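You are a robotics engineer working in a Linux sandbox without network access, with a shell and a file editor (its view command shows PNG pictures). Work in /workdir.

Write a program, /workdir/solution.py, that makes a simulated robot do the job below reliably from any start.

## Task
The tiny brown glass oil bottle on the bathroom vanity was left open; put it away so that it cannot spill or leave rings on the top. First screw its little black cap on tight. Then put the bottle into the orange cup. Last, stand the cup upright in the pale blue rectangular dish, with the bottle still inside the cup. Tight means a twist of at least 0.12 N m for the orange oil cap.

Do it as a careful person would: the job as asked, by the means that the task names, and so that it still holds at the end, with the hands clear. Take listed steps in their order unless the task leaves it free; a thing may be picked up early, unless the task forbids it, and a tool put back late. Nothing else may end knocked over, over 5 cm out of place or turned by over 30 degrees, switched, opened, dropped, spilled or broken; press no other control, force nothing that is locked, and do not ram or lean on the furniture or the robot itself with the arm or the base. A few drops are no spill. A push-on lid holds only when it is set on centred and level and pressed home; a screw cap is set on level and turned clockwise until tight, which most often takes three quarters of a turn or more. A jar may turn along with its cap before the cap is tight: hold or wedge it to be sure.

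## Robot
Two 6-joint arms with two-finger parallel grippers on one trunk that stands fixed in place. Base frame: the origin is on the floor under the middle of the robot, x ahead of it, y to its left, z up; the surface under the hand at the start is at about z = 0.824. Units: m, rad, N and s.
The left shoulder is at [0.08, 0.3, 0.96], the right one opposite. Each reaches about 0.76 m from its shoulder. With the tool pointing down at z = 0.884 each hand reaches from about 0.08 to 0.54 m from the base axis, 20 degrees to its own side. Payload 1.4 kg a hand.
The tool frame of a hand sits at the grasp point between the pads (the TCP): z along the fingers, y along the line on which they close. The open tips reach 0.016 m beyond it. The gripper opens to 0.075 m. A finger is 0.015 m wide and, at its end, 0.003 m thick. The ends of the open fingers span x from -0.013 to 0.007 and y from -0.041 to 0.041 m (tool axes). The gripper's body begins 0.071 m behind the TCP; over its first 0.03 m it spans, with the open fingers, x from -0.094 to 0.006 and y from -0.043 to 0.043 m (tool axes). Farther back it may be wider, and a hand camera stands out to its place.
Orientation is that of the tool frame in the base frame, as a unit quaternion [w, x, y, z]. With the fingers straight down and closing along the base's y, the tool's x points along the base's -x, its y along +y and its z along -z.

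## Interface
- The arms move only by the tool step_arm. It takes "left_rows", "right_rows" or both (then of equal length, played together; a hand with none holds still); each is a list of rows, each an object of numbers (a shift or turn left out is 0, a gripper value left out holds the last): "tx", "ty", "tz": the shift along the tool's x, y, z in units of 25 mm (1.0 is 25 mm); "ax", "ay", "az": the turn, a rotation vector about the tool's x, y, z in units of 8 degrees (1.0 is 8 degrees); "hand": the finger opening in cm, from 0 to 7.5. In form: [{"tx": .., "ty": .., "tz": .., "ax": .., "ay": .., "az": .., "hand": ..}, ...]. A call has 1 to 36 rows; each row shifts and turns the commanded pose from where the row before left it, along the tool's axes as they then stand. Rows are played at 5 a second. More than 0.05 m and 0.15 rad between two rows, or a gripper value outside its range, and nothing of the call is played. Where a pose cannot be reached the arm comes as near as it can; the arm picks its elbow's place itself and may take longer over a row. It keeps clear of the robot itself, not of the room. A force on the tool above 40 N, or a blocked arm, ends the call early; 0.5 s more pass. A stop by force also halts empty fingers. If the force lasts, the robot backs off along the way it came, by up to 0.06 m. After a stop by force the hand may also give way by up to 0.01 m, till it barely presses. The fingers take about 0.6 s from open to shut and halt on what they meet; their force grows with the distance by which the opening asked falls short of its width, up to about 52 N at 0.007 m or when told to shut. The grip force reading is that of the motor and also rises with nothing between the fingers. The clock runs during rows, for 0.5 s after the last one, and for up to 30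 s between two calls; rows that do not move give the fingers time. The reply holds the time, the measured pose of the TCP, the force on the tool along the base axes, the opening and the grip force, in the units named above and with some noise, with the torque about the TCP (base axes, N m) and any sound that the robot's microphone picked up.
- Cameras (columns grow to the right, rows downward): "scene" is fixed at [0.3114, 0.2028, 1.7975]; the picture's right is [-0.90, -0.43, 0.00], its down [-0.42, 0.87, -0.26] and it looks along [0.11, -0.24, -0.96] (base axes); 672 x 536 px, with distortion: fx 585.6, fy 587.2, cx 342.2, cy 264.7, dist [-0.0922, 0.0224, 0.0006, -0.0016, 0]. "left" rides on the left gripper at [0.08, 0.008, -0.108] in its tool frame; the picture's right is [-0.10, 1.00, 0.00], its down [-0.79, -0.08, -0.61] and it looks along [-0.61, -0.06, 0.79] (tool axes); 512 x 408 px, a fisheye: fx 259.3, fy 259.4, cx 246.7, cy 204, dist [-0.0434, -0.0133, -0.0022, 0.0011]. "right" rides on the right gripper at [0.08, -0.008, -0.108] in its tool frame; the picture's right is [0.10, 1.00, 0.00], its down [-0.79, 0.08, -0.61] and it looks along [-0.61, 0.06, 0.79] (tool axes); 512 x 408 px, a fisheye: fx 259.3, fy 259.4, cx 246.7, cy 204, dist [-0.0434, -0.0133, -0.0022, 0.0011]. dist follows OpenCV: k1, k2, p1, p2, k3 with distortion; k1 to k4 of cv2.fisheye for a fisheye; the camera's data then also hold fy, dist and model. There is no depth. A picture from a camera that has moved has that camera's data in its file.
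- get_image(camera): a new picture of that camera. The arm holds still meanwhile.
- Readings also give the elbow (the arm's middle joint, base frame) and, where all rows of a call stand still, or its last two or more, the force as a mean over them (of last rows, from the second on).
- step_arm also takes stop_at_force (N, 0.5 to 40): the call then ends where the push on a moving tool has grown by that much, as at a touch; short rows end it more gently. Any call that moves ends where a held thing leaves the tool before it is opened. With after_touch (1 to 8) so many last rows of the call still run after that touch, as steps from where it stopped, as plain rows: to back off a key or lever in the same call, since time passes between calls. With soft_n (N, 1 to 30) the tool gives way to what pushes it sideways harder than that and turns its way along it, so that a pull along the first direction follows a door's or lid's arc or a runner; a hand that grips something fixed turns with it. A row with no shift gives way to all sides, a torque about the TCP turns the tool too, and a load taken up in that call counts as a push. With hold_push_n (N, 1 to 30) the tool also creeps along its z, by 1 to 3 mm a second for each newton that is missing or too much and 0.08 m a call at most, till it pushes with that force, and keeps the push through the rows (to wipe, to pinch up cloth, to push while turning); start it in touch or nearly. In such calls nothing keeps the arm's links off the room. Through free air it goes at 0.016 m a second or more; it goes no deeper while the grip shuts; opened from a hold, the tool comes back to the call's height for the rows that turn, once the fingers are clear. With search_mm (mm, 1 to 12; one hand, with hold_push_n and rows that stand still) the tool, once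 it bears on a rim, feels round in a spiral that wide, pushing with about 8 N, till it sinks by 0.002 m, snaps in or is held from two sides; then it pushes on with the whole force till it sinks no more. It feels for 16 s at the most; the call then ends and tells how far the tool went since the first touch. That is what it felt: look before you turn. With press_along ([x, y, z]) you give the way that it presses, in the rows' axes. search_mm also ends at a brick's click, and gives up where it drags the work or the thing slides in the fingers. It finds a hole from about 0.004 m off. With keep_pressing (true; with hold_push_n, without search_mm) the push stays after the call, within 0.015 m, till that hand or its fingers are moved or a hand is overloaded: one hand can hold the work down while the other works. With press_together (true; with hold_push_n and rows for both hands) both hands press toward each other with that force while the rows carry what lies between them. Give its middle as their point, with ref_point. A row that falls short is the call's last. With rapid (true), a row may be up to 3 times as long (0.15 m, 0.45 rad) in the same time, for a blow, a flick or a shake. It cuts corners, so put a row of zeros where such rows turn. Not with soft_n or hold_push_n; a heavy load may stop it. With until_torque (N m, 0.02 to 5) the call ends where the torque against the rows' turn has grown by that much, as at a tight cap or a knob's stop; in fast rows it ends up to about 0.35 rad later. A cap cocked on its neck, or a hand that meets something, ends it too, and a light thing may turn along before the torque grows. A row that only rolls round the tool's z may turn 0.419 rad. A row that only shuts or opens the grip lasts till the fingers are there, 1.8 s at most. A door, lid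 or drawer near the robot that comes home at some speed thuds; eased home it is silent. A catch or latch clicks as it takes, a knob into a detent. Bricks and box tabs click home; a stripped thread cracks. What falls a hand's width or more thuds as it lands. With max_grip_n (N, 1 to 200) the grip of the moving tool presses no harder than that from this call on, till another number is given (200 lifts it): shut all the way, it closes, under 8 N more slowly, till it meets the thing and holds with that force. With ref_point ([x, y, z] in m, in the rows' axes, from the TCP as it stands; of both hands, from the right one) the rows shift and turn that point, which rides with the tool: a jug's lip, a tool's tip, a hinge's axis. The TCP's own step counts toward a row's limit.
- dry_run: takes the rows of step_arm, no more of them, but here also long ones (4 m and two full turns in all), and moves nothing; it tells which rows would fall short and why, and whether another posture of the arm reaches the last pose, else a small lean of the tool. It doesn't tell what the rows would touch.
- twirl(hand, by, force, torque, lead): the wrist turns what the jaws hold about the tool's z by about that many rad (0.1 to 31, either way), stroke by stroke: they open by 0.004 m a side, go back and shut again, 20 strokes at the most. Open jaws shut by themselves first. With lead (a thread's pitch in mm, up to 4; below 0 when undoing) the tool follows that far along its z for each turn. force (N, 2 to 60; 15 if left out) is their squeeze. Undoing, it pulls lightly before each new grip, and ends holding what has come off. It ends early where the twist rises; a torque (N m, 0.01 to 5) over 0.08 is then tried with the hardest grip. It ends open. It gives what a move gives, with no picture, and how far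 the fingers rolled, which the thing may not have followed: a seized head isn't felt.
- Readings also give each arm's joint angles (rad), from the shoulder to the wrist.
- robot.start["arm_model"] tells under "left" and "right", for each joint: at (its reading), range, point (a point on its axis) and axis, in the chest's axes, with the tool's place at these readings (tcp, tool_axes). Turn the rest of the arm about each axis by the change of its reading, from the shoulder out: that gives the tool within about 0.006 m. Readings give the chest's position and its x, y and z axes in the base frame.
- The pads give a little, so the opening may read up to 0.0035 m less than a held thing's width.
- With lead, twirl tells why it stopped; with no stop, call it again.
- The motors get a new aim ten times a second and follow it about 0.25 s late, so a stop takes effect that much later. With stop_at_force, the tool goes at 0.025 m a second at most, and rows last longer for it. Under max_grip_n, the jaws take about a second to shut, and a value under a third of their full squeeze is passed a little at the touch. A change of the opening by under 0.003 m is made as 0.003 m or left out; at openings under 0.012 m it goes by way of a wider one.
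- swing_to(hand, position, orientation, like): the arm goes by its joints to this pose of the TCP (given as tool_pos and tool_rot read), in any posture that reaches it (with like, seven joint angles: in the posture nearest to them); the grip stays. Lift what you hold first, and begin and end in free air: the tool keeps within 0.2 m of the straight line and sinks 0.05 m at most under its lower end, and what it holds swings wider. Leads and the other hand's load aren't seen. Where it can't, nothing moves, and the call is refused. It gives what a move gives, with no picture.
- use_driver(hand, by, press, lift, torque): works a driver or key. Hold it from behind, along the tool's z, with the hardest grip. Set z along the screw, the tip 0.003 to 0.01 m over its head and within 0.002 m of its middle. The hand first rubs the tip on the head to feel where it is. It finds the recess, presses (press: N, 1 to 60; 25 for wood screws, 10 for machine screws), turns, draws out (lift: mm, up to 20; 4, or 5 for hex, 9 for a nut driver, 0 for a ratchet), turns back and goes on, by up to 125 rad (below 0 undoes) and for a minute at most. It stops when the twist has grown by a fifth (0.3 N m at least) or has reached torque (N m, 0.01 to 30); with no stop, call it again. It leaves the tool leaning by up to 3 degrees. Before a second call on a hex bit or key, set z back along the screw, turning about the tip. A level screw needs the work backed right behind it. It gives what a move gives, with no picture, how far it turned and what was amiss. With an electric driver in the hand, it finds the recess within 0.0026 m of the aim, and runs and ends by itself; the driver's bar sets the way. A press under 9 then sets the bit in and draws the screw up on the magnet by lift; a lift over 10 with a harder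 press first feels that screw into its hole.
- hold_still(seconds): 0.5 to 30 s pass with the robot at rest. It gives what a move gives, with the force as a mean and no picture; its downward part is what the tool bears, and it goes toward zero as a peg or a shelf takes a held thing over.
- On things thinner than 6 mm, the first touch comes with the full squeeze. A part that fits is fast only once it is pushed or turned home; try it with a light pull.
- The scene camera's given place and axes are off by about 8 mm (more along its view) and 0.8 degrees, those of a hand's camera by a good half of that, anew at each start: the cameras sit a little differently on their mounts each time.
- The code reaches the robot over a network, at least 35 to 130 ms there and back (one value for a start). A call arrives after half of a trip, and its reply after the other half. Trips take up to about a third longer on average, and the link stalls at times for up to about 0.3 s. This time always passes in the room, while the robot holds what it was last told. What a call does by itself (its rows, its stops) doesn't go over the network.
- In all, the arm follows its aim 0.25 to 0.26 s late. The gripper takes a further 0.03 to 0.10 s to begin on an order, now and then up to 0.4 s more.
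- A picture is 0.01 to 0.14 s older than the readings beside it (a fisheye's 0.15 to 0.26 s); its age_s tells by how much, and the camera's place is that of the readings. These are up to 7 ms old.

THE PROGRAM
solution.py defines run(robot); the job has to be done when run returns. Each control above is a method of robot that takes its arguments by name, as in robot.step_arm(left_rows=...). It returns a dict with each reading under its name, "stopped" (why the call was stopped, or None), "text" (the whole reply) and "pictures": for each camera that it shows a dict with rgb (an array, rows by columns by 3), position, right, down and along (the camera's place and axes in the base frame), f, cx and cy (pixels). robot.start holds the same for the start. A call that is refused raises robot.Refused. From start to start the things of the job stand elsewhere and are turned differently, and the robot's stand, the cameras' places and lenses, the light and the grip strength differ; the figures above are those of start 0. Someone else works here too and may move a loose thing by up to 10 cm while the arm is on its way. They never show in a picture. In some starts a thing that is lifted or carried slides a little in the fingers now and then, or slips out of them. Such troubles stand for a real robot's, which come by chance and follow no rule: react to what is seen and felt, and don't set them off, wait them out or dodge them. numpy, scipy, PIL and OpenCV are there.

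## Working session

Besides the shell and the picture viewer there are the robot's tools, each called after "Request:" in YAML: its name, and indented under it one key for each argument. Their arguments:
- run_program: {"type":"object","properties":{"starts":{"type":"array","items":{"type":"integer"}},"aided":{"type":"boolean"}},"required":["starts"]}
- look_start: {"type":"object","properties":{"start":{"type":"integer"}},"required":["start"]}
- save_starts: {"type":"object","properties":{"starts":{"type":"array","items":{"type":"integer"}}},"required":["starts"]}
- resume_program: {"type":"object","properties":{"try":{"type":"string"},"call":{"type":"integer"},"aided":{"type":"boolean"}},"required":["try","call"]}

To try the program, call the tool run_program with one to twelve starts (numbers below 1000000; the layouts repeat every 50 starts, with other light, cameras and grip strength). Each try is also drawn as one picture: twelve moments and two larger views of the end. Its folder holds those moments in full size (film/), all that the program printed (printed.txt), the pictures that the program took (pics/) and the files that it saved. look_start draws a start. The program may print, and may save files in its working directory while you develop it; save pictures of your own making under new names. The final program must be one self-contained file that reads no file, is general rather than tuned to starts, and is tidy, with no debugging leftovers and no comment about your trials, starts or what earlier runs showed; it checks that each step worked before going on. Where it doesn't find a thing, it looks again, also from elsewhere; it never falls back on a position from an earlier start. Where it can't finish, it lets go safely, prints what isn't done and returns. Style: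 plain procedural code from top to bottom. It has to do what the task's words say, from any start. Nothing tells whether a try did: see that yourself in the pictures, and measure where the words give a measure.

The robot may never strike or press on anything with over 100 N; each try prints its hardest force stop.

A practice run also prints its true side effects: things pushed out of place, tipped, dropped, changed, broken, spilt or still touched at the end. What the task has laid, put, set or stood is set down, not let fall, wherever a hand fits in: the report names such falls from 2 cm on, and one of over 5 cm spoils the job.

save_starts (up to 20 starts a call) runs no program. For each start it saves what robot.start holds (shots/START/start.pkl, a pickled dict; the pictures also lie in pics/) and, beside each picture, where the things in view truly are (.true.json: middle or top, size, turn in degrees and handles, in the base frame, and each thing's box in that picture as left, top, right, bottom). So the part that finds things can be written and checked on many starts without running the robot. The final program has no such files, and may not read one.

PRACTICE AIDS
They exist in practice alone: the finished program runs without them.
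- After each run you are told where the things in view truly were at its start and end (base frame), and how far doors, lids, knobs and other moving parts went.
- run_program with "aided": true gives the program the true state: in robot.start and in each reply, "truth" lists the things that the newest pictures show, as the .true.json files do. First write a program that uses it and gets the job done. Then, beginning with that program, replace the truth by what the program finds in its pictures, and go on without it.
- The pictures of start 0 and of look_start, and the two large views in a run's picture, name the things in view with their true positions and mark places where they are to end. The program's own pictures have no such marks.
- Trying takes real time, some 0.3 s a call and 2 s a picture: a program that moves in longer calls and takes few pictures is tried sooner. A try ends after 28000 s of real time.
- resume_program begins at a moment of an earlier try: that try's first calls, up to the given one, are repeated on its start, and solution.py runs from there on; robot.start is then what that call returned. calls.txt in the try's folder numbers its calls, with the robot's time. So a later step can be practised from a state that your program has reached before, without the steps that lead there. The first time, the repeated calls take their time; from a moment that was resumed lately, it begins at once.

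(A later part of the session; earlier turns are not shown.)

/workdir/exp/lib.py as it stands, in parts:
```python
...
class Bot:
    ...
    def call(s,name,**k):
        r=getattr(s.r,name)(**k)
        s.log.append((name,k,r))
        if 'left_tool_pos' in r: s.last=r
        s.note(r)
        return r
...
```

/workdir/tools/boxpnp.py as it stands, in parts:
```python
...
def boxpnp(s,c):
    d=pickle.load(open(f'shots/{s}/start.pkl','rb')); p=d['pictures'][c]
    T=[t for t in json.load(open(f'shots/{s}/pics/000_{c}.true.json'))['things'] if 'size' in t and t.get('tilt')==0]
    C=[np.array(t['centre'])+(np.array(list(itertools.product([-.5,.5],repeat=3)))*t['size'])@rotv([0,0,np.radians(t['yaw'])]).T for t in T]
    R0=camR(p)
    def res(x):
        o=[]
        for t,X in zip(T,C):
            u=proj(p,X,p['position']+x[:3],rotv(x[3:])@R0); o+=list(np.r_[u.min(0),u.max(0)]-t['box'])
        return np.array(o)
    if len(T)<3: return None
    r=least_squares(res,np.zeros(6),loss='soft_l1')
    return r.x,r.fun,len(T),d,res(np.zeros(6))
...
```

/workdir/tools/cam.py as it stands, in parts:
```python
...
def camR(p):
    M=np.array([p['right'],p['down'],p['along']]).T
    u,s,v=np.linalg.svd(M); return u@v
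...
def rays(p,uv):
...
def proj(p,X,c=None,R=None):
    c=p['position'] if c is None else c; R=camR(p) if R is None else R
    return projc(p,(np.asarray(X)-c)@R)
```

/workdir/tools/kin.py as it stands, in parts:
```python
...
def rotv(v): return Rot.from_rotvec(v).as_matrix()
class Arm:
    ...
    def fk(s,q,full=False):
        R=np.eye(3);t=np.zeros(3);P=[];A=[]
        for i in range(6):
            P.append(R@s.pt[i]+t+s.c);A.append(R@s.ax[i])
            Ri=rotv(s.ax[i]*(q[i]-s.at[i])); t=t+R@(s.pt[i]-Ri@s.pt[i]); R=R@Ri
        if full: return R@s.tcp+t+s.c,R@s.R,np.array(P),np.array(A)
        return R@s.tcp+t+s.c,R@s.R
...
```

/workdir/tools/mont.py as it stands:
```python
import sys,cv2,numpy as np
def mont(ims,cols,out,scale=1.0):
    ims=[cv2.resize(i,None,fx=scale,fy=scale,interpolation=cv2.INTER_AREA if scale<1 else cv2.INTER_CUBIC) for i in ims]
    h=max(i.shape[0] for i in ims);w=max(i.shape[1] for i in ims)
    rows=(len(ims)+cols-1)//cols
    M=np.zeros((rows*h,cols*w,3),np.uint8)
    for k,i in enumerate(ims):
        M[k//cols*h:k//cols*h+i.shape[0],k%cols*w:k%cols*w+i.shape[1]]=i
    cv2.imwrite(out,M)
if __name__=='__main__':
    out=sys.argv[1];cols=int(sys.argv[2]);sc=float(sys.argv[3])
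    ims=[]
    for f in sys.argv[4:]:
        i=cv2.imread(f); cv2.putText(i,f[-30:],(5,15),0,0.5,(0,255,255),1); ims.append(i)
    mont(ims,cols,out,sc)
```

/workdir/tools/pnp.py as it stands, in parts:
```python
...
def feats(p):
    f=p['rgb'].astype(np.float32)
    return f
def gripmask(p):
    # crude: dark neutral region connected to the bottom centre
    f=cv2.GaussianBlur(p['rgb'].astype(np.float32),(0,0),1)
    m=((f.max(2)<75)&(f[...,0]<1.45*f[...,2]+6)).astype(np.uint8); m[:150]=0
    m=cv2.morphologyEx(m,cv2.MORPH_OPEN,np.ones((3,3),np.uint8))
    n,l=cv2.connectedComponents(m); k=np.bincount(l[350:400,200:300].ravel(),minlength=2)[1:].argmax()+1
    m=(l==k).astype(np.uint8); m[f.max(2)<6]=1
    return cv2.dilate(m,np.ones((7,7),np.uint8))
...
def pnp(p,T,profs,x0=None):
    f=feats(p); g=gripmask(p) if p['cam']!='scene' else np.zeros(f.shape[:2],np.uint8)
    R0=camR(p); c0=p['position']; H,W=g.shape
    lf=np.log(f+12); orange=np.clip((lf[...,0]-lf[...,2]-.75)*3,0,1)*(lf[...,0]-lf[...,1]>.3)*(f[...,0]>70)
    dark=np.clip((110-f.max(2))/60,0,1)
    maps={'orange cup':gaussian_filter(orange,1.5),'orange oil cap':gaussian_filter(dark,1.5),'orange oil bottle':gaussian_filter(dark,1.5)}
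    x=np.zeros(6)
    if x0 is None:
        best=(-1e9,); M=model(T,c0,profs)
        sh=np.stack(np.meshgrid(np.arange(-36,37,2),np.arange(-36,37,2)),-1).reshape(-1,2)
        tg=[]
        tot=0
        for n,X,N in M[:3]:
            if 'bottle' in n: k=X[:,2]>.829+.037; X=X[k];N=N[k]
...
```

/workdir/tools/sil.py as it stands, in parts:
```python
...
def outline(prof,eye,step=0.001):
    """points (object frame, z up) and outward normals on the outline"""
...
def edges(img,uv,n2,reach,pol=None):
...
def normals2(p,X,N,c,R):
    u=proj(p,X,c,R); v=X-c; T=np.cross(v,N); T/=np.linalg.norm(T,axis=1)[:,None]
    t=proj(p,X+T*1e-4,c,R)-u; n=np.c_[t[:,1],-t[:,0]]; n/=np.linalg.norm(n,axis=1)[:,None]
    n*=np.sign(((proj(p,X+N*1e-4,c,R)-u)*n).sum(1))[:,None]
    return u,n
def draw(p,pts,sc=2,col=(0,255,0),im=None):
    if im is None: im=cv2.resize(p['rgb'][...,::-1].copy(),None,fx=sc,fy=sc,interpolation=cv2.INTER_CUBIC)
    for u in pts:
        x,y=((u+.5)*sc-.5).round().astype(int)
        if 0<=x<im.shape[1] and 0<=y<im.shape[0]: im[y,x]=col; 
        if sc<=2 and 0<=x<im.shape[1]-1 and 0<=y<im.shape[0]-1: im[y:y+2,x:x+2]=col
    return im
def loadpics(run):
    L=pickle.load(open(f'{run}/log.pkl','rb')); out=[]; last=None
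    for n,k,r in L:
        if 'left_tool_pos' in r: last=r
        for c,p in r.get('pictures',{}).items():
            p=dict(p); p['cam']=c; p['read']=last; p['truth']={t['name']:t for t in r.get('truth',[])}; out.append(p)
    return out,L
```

View /workdir/view/a.png

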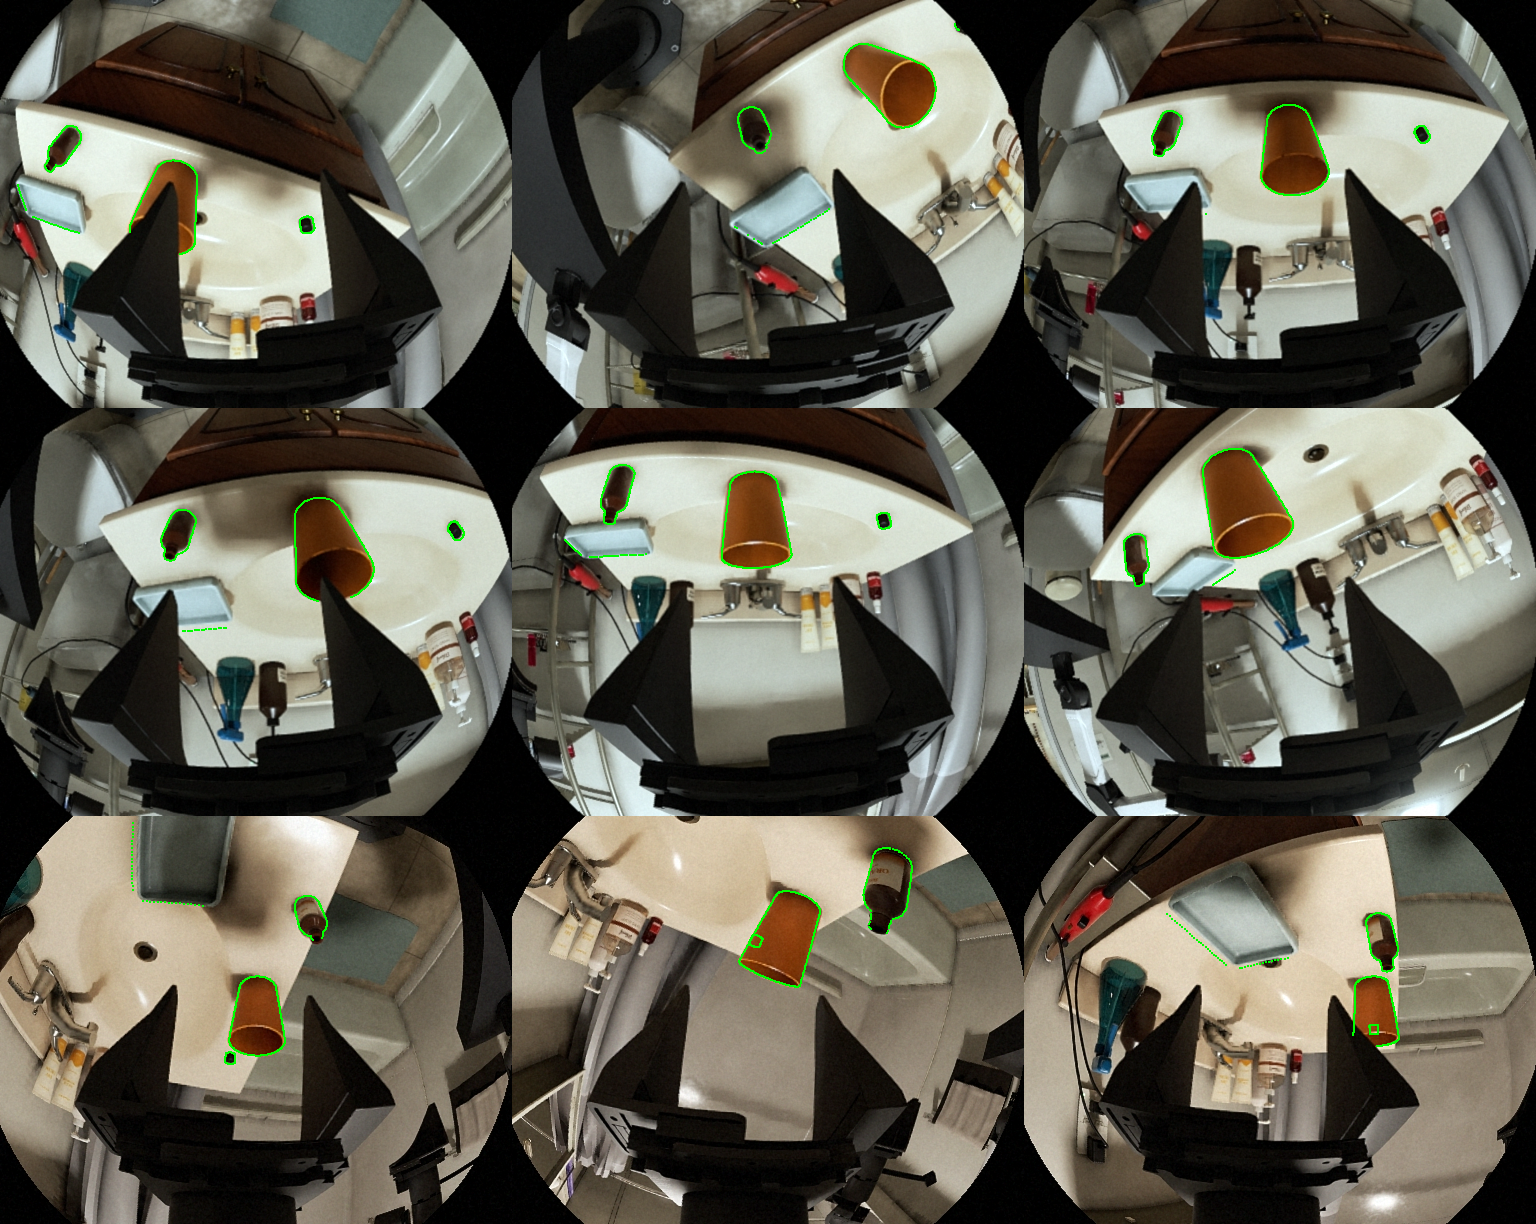

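```bash
cd /workdir && cat > tools/ba.py <<'E'
from pnp import *
import scipy.sparse as sp, scipy.sparse.linalg as spl
def sift(p):
    g=cv2.cvtColor(p['rgb'],cv2.COLOR_RGB2GRAY); g=(255*(g/255.)**.7).astype(np.uint8)
    m=(1-cv2.dilate(gripmask(p),np.ones((5,5),np.uint8)))*255 if p['cam']!='scene' else None
    k,d=cv2.SIFT_create(contrastThreshold=0.015,enable_precise_upscale=True).detectAndCompute(g,m)
    d=np.sqrt(d/d.sum(1,keepdims=True))
    return np.array([x.pt for x in k]),d,np.array([x.size for x in k])
def tracks(ps,poses,F,tol):
    par={}
    def find(a):
        while par.setdefault(a,a)!=a: a=par[a]
        return a
    V=[rays(p,f[0])@R.T for p,f,(c,R) in zip(ps,F,poses)]
    for i in range(len(ps)):
        for j in range(i):
            S=F[i][1]@F[j][1].T; a=S.argmax(1); ii=np.arange(len(a)); s1=S[ii,a]; mut=S.argmax(0)[a]==ii; S[ii,a]=0; s2=S.max(1)
            ok=mut&(np.sqrt(2-2*s1+1e-6)<.75*np.sqrt(2-2*s2+1e-6))&(s1>.9)
            t=poses[j][0]-poses[i][0]; n=np.cross(t,V[i]); n/=np.linalg.norm(n,axis=1)[:,None]
            ok&=(abs((n*V[j][a]).sum(1))<tol)&((V[i]*V[j][a]).sum(1)>.6)
            for k in np.nonzero(ok)[0]: par[find((i,k))]=find((j,a[k]))
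    G={}
    for a in list(par): G.setdefault(find(a),[]).append(a)
    out=[]
    for g in G.values():
        if len(g)<4: continue
        for rep in range(3):
            A=np.zeros((3,3));b=np.zeros(3)
            for i,k in g: M=np.eye(3)-np.outer(V[i][k],V[i][k]); A+=M; b+=M@poses[i][0]
            X=np.linalg.solve(A+1e-9*np.eye(3),b)
            e=np.array([np.arccos(min(1,(X-poses[i][0])@V[i][k]/np.linalg.norm(X-poses[i][0]))) for i,k in g])
            g=[a for a,x in zip(g,e) if x<max(tol,np.median(e)*1.5)]
        if len(g)>=4 and np.median(e)<tol and np.linalg.norm(X-[.5,0,.9])<3 and np.linalg.norm(X-poses[g[0][0]][0])>.12: out.append([X,[(i,F[i][0][k],F[i][2][k]) for i,k in g]])
    return out
def shapes(s):
    return {'orange oil cap':np.array([[0,0],[s[0],0],[s[0],s[1]-.8],[s[0]-.8,s[1]],[0,s[1]]])*1e-3,
      'orange oil bottle':np.array([[0,0],[s[2]-1.8,0],[s[2],2],[s[2],s[3]],[s[4],42.5],[s[5],s[6]],[s[5],52],[s[7],52.1],[s[7],s[8]],[0,s[8]]])*1e-3,
      'orange cup':np.array([[0,0],[s[9]-1,0],[s[9],1.5],[s[12],42],[s[10],s[11]],[0,s[11]]])*1e-3}
S0=np.array([9.5,16,13.8,38.5,12.3,6.3,48,5.7,59,25.5,33,85,29.3,0])
def runba(ps,T,xs,S=S0,free=True):
    S=S.copy(); F=[sift(p) for p in ps]; n=len(ps); names=list(shapes(S))
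    poses=[(p['position']+x[:3],rotv(x[3:])@camR(p)) for p,x in zip(ps,xs)]
    B=np.array([list(T[k]['centre'][:2])+[.829] for k in names]); B0=B.copy(); G=[gripmask(p) for p in ps]
    for rnd,tol in enumerate([.04,.02,.01,.006]):
      tr=tracks(ps,poses,F,tol); P=np.array([t[0] for t in tr]); obs=[[] for _ in ps]
      for k,t in enumerate(tr):
          for i,u,sz in t[1]: obs[i].append((k,u[0],u[1],sz))
      for it in range(5):
        rows=[];cols=[];vals=[];rhs=[];m=0; o1=6*n;o2=o1+len(S);o3=o2+9; er=[];ee=[]
        def add(J,idx,r,w):
            nonlocal m
            k=len(r); rows.append(np.repeat(np.arange(m,m+k),J.shape[1])); cols.append(np.broadcast_to(idx,J.shape).ravel()); vals.append((J*w[:,None]).ravel()); rhs.append(r*w); m+=k
        for i,p in enumerate(ps):
            c,R=poses[i]; E=np.eye(6)*1e-6
            if obs[i]:
                o=np.array(obs[i]); k=o[:,0].astype(int); u=proj(p,P[k],c,R); r=o[:,1:3]-u
                J=np.stack([(proj(p,P[k],c+e[:3],rotv(e[3:])@R)-u)/1e-6 for e in E],2); J=np.concatenate([J,-J[:,:,:3]],2).reshape(-1,9)
                idx=np.repeat(np.c_[np.tile(6*i+np.arange(6),(len(k),1)),o3+3*k[:,None]+np.arange(3)],2,0)
                sg=.3+.05*o[:,3]; e=np.linalg.norm(r,axis=1); er+=list(e); add(J,idx,r.ravel(),np.repeat(1/sg/np.sqrt(1+(e/sg/(tol*200))**2),2))
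            pr=shapes(S); f=feats(p)
            for j,nm in enumerate(names):
                X,N=outline(pr[nm],c-B[j],.002); u,n2=normals2(p,X+B[j],N,c,R)
                ok=(u[:,0]>3)&(u[:,0]<508)&(u[:,1]>3)&(u[:,1]<404); ok[ok]&=G[i][u[ok,1].astype(int),u[ok,0].astype(int)]==0
                if j==0 and p['cam']=='right' or ok.sum()<5: continue
                X,N,u,n2=X[ok],N[ok],u[ok],n2[ok]; d,st=edges(f,u,n2,3 if rnd<2 else 2); d=d-S[13]
                J=np.stack([((proj(p,X+B[j],c+e[:3],rotv(e[3:])@R)-u)*n2).sum(1)/1e-6 for e in E],1)
                jn=-(J[:,:3]*N).sum(1); rh=np.c_[np.hypot(X[:,0],X[:,1]),X[:,2]]; q=pr[nm]
                tt=np.clip(((rh[:,None]-q[:-1])*np.diff(q,axis=0)).sum(2)/(np.diff(q,axis=0)**2).sum(1),0,1)
                sg=np.linalg.norm(q[:-1]+tt[...,None]*np.diff(q,axis=0)-rh[:,None],axis=2).argmin(1); tt=tt[np.arange(len(sg)),sg][:,None]
                Js=[]
                for a in range(len(S)):
                    dq=shapes(S+np.eye(len(S))[a])[nm]-q; dd=dq[sg]*(1-tt)+dq[sg+1]*tt
                    Js.append(jn*(dd[:,0]*np.hypot(N[:,0],N[:,1])+dd[:,1]*N[:,2]))
                Js[13]=np.ones(len(d))
                w=np.clip(st/30,0,1)*np.sqrt(np.minimum(1,.002*260/np.linalg.norm(X+B[j]-c,axis=1)/2))/.5/(1+(d/(.6 if rnd else 2))**2); ee+=list(d)
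                add(np.c_[J,np.array(Js).T,-J[:,:3]],np.r_[6*i+np.arange(6),o1+np.arange(len(S)),o2+3*j+np.arange(3)],d,w)
        add(np.ones((9,1)),(o2+np.arange(9))[:,None],(B0-B).ravel(),1/np.tile([1e-4,1e-4,2e-5],3))
        add(np.ones((len(S),1)),(o1+np.arange(len(S)))[:,None],(S0-S)*free,np.ones(len(S))*(1 if free else 1e3))
        A=sp.csr_matrix((np.concatenate(vals),(np.concatenate(rows),np.concatenate(cols))),shape=(m,o3+3*len(P)))
        dx=spl.spsolve((A.T@A+sp.eye(A.shape[1])*10).tocsc(),A.T@np.concatenate(rhs))
        poses=[(c+dx[6*i:6*i+3],rotv(dx[6*i+3:6*i+6])@R) for i,(c,R) in enumerate(poses)]
        S+=dx[o1:o2]; B+=dx[o2:o3].reshape(3,3); P+=dx[o3:].reshape(-1,3)
      print(rnd,len(P),len(er),np.median(er).round(2),np.median(np.abs(ee)).round(2),S,((B-B0)*1e3).ravel(),flush=True)
    return poses,S,[len(o) for o in obs]
E
cat > /tmp/t.py <<'E'
import sys; sys.path.insert(0,'tools')
from ba import *
ps,L=loadpics('runs/004_start12')
T=ps[0]['truth']; ps=ps[4:56]; res=pickle.load(open('/tmp/res.pkl','rb'))
poses,S,no=runba(ps,T,[r[0] for r in res])
pickle.dump(poses,open('runs/004_start12/poses.pkl','wb'))
print(no)
E
time python /tmp/t.py
cat > tools/errmodel.py <<'E'
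import sys; sys.path.insert(0,'tools')
from sil import *
from kin import Arm
def q2R(q): return Rot.from_quat([q[1],q[2],q[3],q[0]]).as_matrix()
def data(run,sl):
    ps,L=loadpics(run); ps=ps[sl]; poses=pickle.load(open(run+'/poses.pkl','rb')); out={'left':[],'right':[]}; prev={}
    for p,(c,R) in zip(ps,poses):
        h=p['cam']; A=Arm(L[0][2],h); q=np.array(p['read'][h+'_joint angles'])[[0,1,3,4,5,6]]
        t,Rt,P,Ax=A.fk(q,True); c0=p['position']; R0=camR(p)
        e=np.r_[c-c0,Rot.from_matrix(R@R0.T).as_rotvec()]
        J=np.vstack([np.cross(Ax,c0-P).T,Ax.T]); M=np.zeros((6,6)); M[:3,:3]=Rt;M[3:,3:]=Rt
        # gravity torque per kg at three places
        pts=[(P[2],2),(P[3],3),((P[5]+t)/2,6)]
        G=np.array([[np.cross(x-P[j],[0,0,-9.81])@Ax[j]*(j<k) for j in range(6)] for x,k in pts])
        out[h].append(dict(q=q,e=e,J=J,M=M,G=G,dq=q-prev.get(h,q),c0=c0,t=t,Rt=Rt,P=P,Ax=Ax,fkerr=t-p['read'][h+'_tool_pos'],F=p['read'][h+'_wrist_force'],T=p['read'][h+'_ft_torque'])); prev[h]=q
    return out
if __name__=='__main__':
  D=data('runs/004_start12',slice(4,56))
  for h,d in D.items():
    W=np.r_[[1e3]*3,[57.3*4]*3]
    print(h,'fk err',np.abs([x['fkerr'] for x in d]).max(0)*1e3)
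    for name,f in [('mount',lambda x:x['M']),('+off',lambda x:np.c_[x['M'],x['J']]),
      ('+sag',lambda x:np.c_[x['M'],x['J'],(x['J']*(x['G'].T@[1.5,1,1]))[:,1:]]),
      ('+play',lambda x:np.c_[x['M'],x['J'],(x['J']*(x['G'].T@[1.5,1,1]))[:,1:],x['J']*np.sign(x['dq'])]),
      ('+scale',lambda x:np.c_[x['M'],x['J'],(x['J']*(x['G'].T@[1.5,1,1]))[:,1:],x['J']*np.sign(x['dq']),x['J']*x['q']])]:
        A=np.vstack([f(x)*W[:,None] for x in d]); b=np.concatenate([x['e']*W for x in d])
        s=np.linalg.solve(A.T@A+np.eye(A.shape[1])*100,A.T@b); r=(b-A@s).reshape(-1,6)
        print(name,'res mm',r[:,:3].std(0),'deg',r[:,3:].std(0)/4,'\n    ',s[:3]*1e3,np.degrees(s[3:6]),np.degrees(s[6:]))
E
python tools/errmodel.py
```

```text
0 913 6851 0.88 0.29 [ 9.16 16.12 13.55 40.84 12.49  7.14 49.24  6.14 60.37 27.84 33.28 85.47 30.58 -0.36] [ 0.06  0.09  0.01  0.2   0.18  0.04 -0.25 -0.27 -0.05]
1 911 6711 0.72 0.24 [ 9.01 15.71 13.58 40.8  12.57  7.08 49.31  6.07 60.54 27.91 33.48 85.2  30.42 -0.22] [ 0.01  0.11  0.    0.09  0.18  0.01 -0.1  -0.29 -0.02]
2 838 5829 0.53 0.22 [ 8.95 15.62 13.56 40.69 12.5   7.02 49.31  6.02 60.5  27.86 33.44 85.17 30.38 -0.17] [ 0.02  0.1   0.    0.09  0.17  0.01 -0.11 -0.27 -0.01]
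3 699 4731 0.42 0.22 [ 8.91 15.57 13.54 40.62 12.44  6.95 49.35  5.99 60.46 27.83 33.41 85.14 30.34 -0.14] [ 0.02  0.1   0.    0.09  0.16  0.01 -0.11 -0.26 -0.01]
[86, 29, 138, 146, 93, 64, 182, 152, 159, 128, 104, 157, 157, 167, 104, 113, 148, 107, 154, 173, 134, 115, 129, 139, 97, 85, 102, 26, 61, 80, 63, 20, 15, 72, 66, 78, 98, 18, 92, 70, 70, 14, 70, 36, 52, 59, 51, 57, 58, 18, 94, 31]
left fk err [0.7  0.62 0.65]
mount res mm [1.04 1.25 0.88] deg [0.16 0.43 0.24] 
     [-9.76 -6.22 12.78] [-0.68  1.08 -3.24] []
+off res mm [0.72 1.28 0.62] deg [0.13 0.21 0.23] 
     [-10.76  -6.53  12.85] [-0.19  0.27 -2.95] [-0.09  0.4  -0.24  0.64  0.62  0.21]
+sag res mm [0.68 1.22 0.61] deg [0.13 0.14 0.23] 
     [-10.32  -6.14  14.4 ] [-0.3   0.37 -2.74] [-0.11 -0.   -2.14  0.71  0.51  0.39  0.03  0.3   0.37  0.25  0.3 ]
+play res mm [0.45 0.87 0.59] deg [0.11 0.11 0.16] 
     [-10.38  -4.74  13.71] [-0.3   0.32 -2.3 ] [-0.05  0.26 -2.21  0.72  0.53  0.92  0.01  0.32  0.19 -0.03 -1.21 -0.17  0.01 -0.04 -0.11 -0.14 -0.11]
+scale res mm [0.47 0.67 0.49] deg [0.11 0.11 0.17] 
     [-10.08  -4.91  15.02] [-0.27  0.22 -2.15] [ 0.08  0.8  -4.13  1.26  0.63  1.02 -0.11  0.49 -0.02  0.24  0.85 -0.14 -0.   -0.07 -0.11 -0.14 -0.15 -0.32  1.65  0.43 -0.01 -0.05  0.26]
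right fk err [0.47 0.57 0.8 ]
mount res mm [1.17 1.44 1.71] deg [0.44 1.06 0.22] 
     [-2.4   3.92 -1.54] [ 0.85  1.21 -0.16] []
+off res mm [1.15 1.38 1.24] deg [0.16 0.12 0.18] 
     [-1.14  3.53 -1.17] [-0.44  0.21  0.28] [ 0.63  0.84 -1.13  1.14  2.17 -0.01]
+sag res mm [1.2  1.36 0.79] deg [0.15 0.11 0.17] 
     [-1.11  2.13 -0.77] [-0.43  0.18 -0.4 ] [ 0.62  1.3  -3.15  1.37  2.16  0.63 -0.05  0.33 -0.15  0.1   1.48]
+play res mm [0.87 0.95 0.79] deg [0.14 0.1  0.15] 
     [-1.    1.85 -1.94] [-0.42  0.12 -0.43] [ 0.67  1.55 -2.43  1.27  2.2   0.7  -0.06  0.21 -0.23  0.35  1.64 -0.21 -0.03 -0.04 -0.07 -0.07 -0.01]
+scale res mm [0.76 0.86 0.75] deg [0.15 0.1  0.15] 
     [-0.94  2.24 -2.54] [-0.39  0.12 -0.23] [ 1.13  0.97 -1.02  0.22  2.3   0.51  0.05 -0.15  0.42  0.57  0.58 -0.15 -0.04 -0.05 -0.1  -0.04  0.   -0.77 -0.73  0.36  0.67 -0.09 -0.12]
real	0m37.771s
user	0m45.332s
sys	0m1.710s
```

```bash
cd /workdir
cat > /tmp/t.py <<'E'
import sys; sys.path.insert(0,'tools')
from sil import *
from mont import mont
ps,L=loadpics('runs/003_start0')
g=lambda x:(255*(x/255.)**0.5).astype(np.uint8)[...,::-1].copy()
ims=[]
for i in (-3,-1):
    p=ps[i] if ps[i]['cam']=='left' else ps[i-1]
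    im=cv2.resize(g(p['rgb'])[150:370,80:430],None,fx=2.8,fy=2.8,interpolation=cv2.INTER_CUBIC); ims.append(im)
mont(ims,2,'view/a.png')
E
python /tmp/t.py
```

```text
(no output)
```

View /workdir/view/a.png

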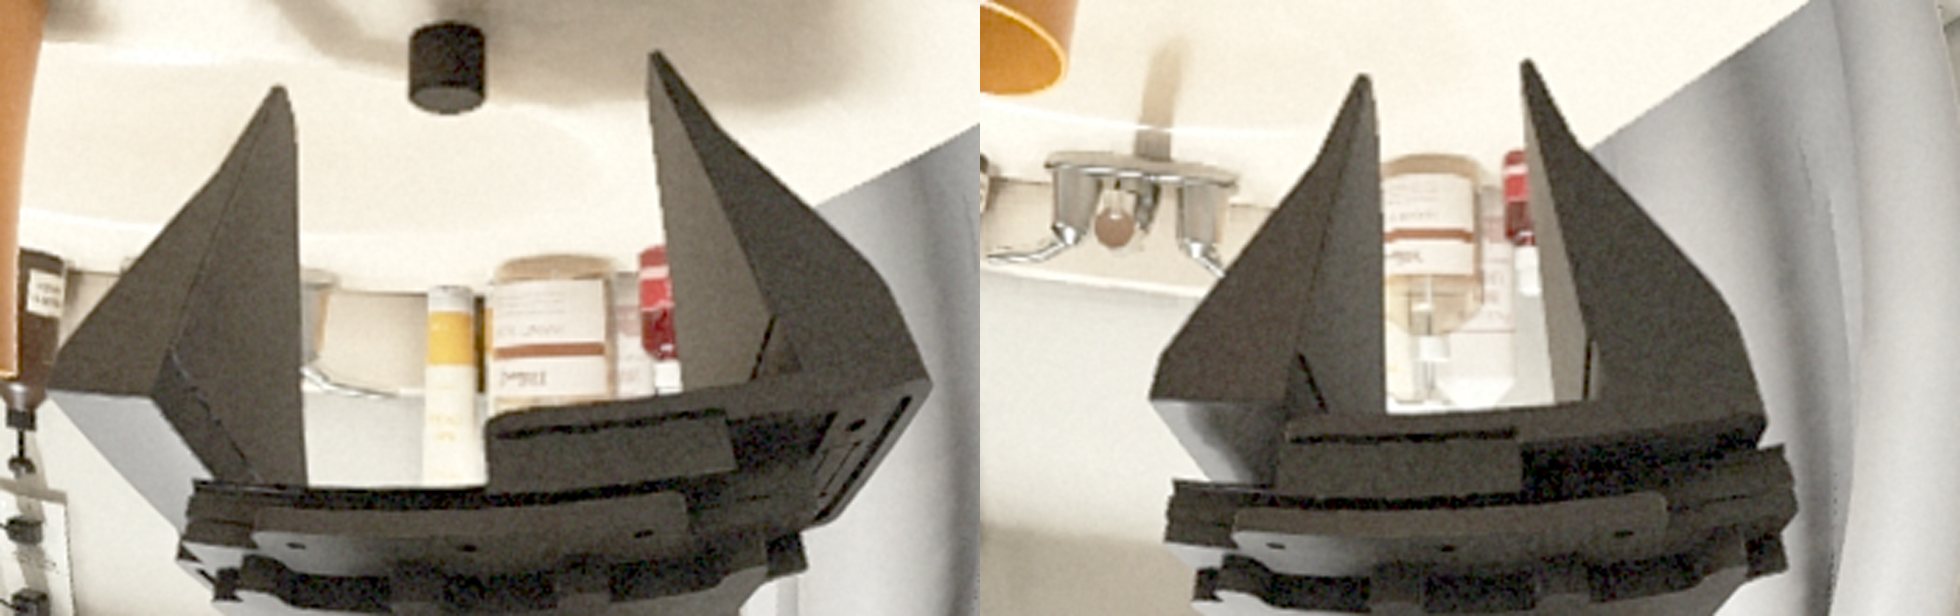

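```bash
cd /workdir && cat > /tmp/t.py <<'E'
import sys; sys.path.insert(0,'tools')
from sil import *
from mont import mont
from scipy.optimize import least_squares
def q2R(q): return Rot.from_quat([q[1],q[2],q[3],q[0]]).as_matrix()
ps,L=loadpics('runs/003_start0')
# hand-picked points in the two zoomed views: tip, knee, knee2, corner, inner base
def px(x,y,k): return np.array([(x-980*k+.5)/2.8-.5+80,(y+.5)/2.8-.5+150])
pa=[p for p in ps if p['cam']=='left']; pa=[pa[-3],pa[-1]]
pts={'tip':[((279,85),(656,50)),((1365,73),(1527,59))],'knee':[((220,170),(720,127)),((1318,160),(1577,143))],
 'k2':[((60,350),(889,284)),((1161,356),(1730,306))],'corner':[((47,390),(932,381)),((1149,400),(1767,432))]}
for p in pa:
    t=np.array(p['read']['left_tool_pos']);R=q2R(p['read']['left_tool_rot']); print((p['position']-t)@R*1e3,p['read']['left_width'])
for n,v in pts.items():
  for side,sg in enumerate([-1,1]):
    def res(x):
        o=[]
        for k,p in enumerate(pa):
            t=np.array(p['read']['left_tool_pos']);R=q2R(p['read']['left_tool_rot'])
            o+=list(proj(p,t+R@[x[0],sg*(p['read']['left_width']/2+x[1]),x[2]])-px(*v[k][side],k))
        return o
    r=least_squares(res,[0,0,0]); print(n,sg,r.x*1e3,r.fun)
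for k,side,u in [(0,0,(296,125)),(0,0,(300,300)),(0,0,(305,480)),(0,1,(647,60)),(0,1,(651,110)),(0,1,(668,250)),(0,1,(683,385)),(1,0,(1377,110)),(1,0,(1385,405)),(1,1,(1557,400))]:
    p=pa[k];t=np.array(p['read']['left_tool_pos']);R=q2R(p['read']['left_tool_rot']); c=(p['position']-t)@R; v=R.T@camR(p)@rays(p,px(*u,k))
    y=(2*side-1)*p['read']['left_width']/2; print(k,side,(c+v*(y-c[1])/v[1])*1e3)
E
python /tmp/t.py
```

```text
[  79.27    9.14 -107.44] 0.075
[  79.26    8.99 -107.88] 0.03
tip -1 [ 4.85 -0.02 16.99] [-0.01 -0.06  0.01  0.05]
tip 1 [ 4.91  2.8  17.51] [ 0.02  0.43 -0.03 -0.43]
knee -1 [ 3.96  6.11 -9.34] [ 0.01  0.12 -0.01 -0.12]
knee 1 [ 3.43  9.04 -8.64] [ 0.09  1.37 -0.09 -1.34]
k2 -1 [  3.04  24.6  -50.98] [-0.02  0.45  0.   -0.41]
k2 1 [  4.78  24.68 -49.42] [ 0.06  0.38 -0.04 -0.35]
corner -1 [  1.83  25.22 -58.02] [-0.03  0.36  0.01 -0.33]
corner 1 [  4.39  24.72 -68.21] [ 0.9   3.5  -0.56 -3.26]
0 0 [ -8.02 -37.5   20.49]
0 0 [-32.32 -37.5   -9.27]
0 0 [-52.67 -37.5  -42.23]
0 1 [ 5.43 37.5  13.46]
0 1 [-2.79 37.5   7.94]
0 1 [-19.52  37.5  -14.29]
0 1 [-32.24  37.5  -36.83]
1 0 [ -8.29 -15.    22.85]
1 0 [-40.54 -15.   -31.43]
1 1 [  2.62  15.   -59.78]
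```

```bash
cd /workdir && cat > tools/fing.py <<'E'
import sys; sys.path.insert(0,'tools')
from sil import *
from mont import mont
from scipy.ndimage import gaussian_filter
def q2R(q): return Rot.from_quat([q[1],q[2],q[3],q[0]]).as_matrix()
D=[]
for s in range(30):
    d=pickle.load(open(f'shots/{s}/start.pkl','rb'))
    for h in('left','right'): p=d['pictures'][h]; p['read']=d; p['cam']=h; p['key']=(s,h); D.append(p)
for run,s,sl in[('runs/003_start0',0,slice(3,None)),('runs/004_start12',12,slice(4,None,4))]:
    ps,L=loadpics(run)
    for p in ps[sl]+ps[-3:]:
        if p['cam']!='scene': p['key']=(s,p['cam']); D.append(p)
nom={}
for h in('left','right'):
    C=[];RR=[]
    for p in D[:60]:
        if p['cam']==h:
            R=q2R(p['read'][h+'_tool_rot']); C.append((p['position']-p['read'][h+'_tool_pos'])@R); RR.append(R.T@camR(p))
    nom[h]=(np.mean(C,0),Rot.from_matrix(RR).mean().as_matrix()); print(h,nom[h][0]*1e3,np.std(C,0)*1e3,(Rot.from_matrix(nom[h][1]).as_rotvec()*1e3))
V=np.array([[-40,0,-36],[-24,0,-10],[-6,0,14],[4.9,0,16.5],[4.9,2.5,16.5],[3.7,7.5,-9],[4,24.6,-50]])*1e-3
V0=V.copy()
def pts(V,w):
    X=[];Tn=[];Wt=[];Sg=[]
    for sg in(-1,1):
        for i in range(len(V)-1):
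            n=[8,10,3,2,14,14][i]
            for t in (np.arange(n)+.5)/n:
                a=np.zeros(len(V));a[i]=1-t;a[i+1]=t; X.append((a@V+[0,w/2,0])*[1,sg,1]); Tn.append((V[i+1]-V[i])*[1,sg,1]); Wt.append(a); Sg.append(sg)
    return map(np.array,(X,Tn,Wt,Sg))
def geo(p,x,V):
    c,R=nom[p['cam']]; c=c+x[:3]; R=rotv(x[3:])@R; X,Tn,Wt,Sg=pts(V,p['read'][p['cam']+'_width'])
    u=proj(p,X,c,R); t=proj(p,X+Tn*.01,c,R)-u; n=np.c_[t[:,1],-t[:,0]]*Sg[:,None]; n/=np.linalg.norm(n,axis=1)[:,None]
    return X,u,n,c,R,Wt,Sg
M={}
for p in D:
    p['g']=np.sqrt(p['rgb'].astype(np.float32).mean(2,keepdims=True)*255)
    if p['key'] in M: continue
    g=gaussian_filter(p['g'][...,0],1.2); best=(-1e9,); al=nom[p['cam']][1][:,2]
    sh=np.stack(np.meshgrid(np.arange(-30,31,1.5),np.arange(-30,31,1.5)),-1).reshape(-1,2)
    for a in np.arange(-.027,.028,.003):
        X,u,n,c,R,_,_=geo(p,np.r_[al*a,0,0,0],V); s=lambda q:map_coordinates(g,[q[...,1],q[...,0]],order=0)
        sc=np.clip(s(u+sh[:,None]+2*n)-s(u+sh[:,None]-2*n),-30,40).mean(1); k=sc.argmax()
        if sc[k]>best[0]: best=(sc[k],np.r_[al*a-R[:,:2]@sh[k]*.125/260,0,0,0])
    M[p['key']]=best[1]
keys=list(M); nv=V.size
for reach in[5,5,4,3,3,3,2,2,2,2,2,2]:
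    H=np.zeros((nv+6*len(keys),)*2); b=np.zeros(len(H)); allr=[]
    for p in D:
        k=keys.index(p['key']); X,u,n,c,R,Wt,Sg=geo(p,M[p['key']],V); d,st=edges(p['g'],u,n,reach,np.array([1.]))
        J=np.stack([((proj(p,X,c+e[:3],rotv(e[3:])@R)-u)*n).sum(1)/1e-6 for e in np.eye(6)*1e-6],1)
        Jv=(Wt[:,:,None]*(-J[:,:3]*np.c_[Sg*0+1,Sg,Sg*0+1])[:,None]).reshape(len(X),-1)
        w=np.clip(st/25,0,1)**2/(1+(d/(reach*.35))**2)**2/.5**2; A=np.c_[Jv,J]; ix=np.r_[np.arange(nv),nv+6*k+np.arange(6)]
        H[np.ix_(ix,ix)]+=A.T@(A*w[:,None]); b[ix]+=A.T@(w*d); allr.append(np.where(st>25,d,np.nan)); p['u']=u
    pv=np.tile([.004,.004,.002],(len(V),1)); pv[:4,1]=1e-5
    pr=1/np.r_[pv.ravel(),np.tile([.006]*3+[.008]*3,len(keys))]**2
    x0=np.r_[(V-V0).ravel(),np.concatenate([M[k] for k in keys])]
    dx=np.linalg.solve(H+np.diag(pr),b-pr*x0); V=V+dx[:nv].reshape(-1,3)
    for i,k in enumerate(keys): M[k]=M[k]+dx[nv+6*i:nv+6*i+6]
print(V*1e3); print(np.nanmedian(allr,0).round(1)); print(np.nanmedian(np.abs(allr)))
A=np.array([np.r_[M[k][:3]@nom[k[1]][1]*1e3,np.degrees(M[k][3:])] for k in keys]); print('cam axes mean',A.mean(0),'sd',A.std(0),'max',abs(A).max(0))
for k in[(12,'left'),(12,'right'),(0,'left'),(0,'right')]: print(k,M[k][:3]*1e3,np.degrees(M[k][3:]))
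mont([draw(p,p['u'],2)[280:640,200:800] for p in [D[0],D[3],D[10],D[21],D[67],D[-2]]],3,'view/a.png')
E
python tools/fing.py 2>&1 | grep -v Warn
```

```text
left [  80.01    7.89 -108.03] [0.69 0.76 0.19] [-496.22 -546.77 1602.18]
right [  80.01   -8.06 -107.72] [1.01 0.93 0.16] [-533.42 -483.39 1415.81]
[[-39.75   0.01 -35.81]
 [-17.52  -0.    -1.12]
 [ -4.15   0.    14.11]
 [  6.08   0.    13.99]
 [  6.15   2.55  14.84]
 [  7.32   6.75 -13.87]
 [  8.74  20.35 -50.32]]
[-0.2 -0.1 -0.1  0.  -0.  -0.  -0.   0.  -0.2  0.1  0.1 -0.1  0.2  0.1 -0.1  0.1  0.1  0.   0.   0.  -0.1 -0.1 -0.1  0.   0.   0.1  0.   0.1  0.   0.1  0.1  0.   0.   0.  -0.  -0.   0.  -0.1  0.
  0.  -0.  -0.  -0.  -0.   0.  -0.  -0.   0.  -0.  -0.  -0.1 -0.1 -0.  -0.  -0.1 -0.1 -0.1 -0.1 -0.1 -0.   0.   0.   0.   0.   0.  -0.  -0.  -0.  -0.2 -0.1 -0.  -0.1  0.  -0.  -0.2  0.  -0.  -0.
 -0.  -0.1 -0.  -0.  -0.  -0.  -0.  -0.1 -0.   0.1  0.  -0.  -0.  -0.  -0.  -0.1  0.   0.   0.   0.   0.   0.   0.   0. ]
0.12839587846629708
cam axes mean [ 0.25  0.56  0.47 -0.06 -0.01 -0.  ] sd [2.72 2.48 4.94 0.24 0.28 0.25] max [ 8.63  4.89 16.72  0.68  0.75  0.66]
(12, 'left') [-9.22 -2.2  13.88] [-0.49  0.26 -0.23]
(12, 'right') [ 0.36  2.95 -2.21] [-0.17  0.04  0.08]
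(0, 'left') [ 1.03 -0.3  -2.64] [-0.31 -0.11  0.15]
(0, 'right') [-2.59 -1.4   0.82] [ 0.2  -0.07 -0.3 ]
```

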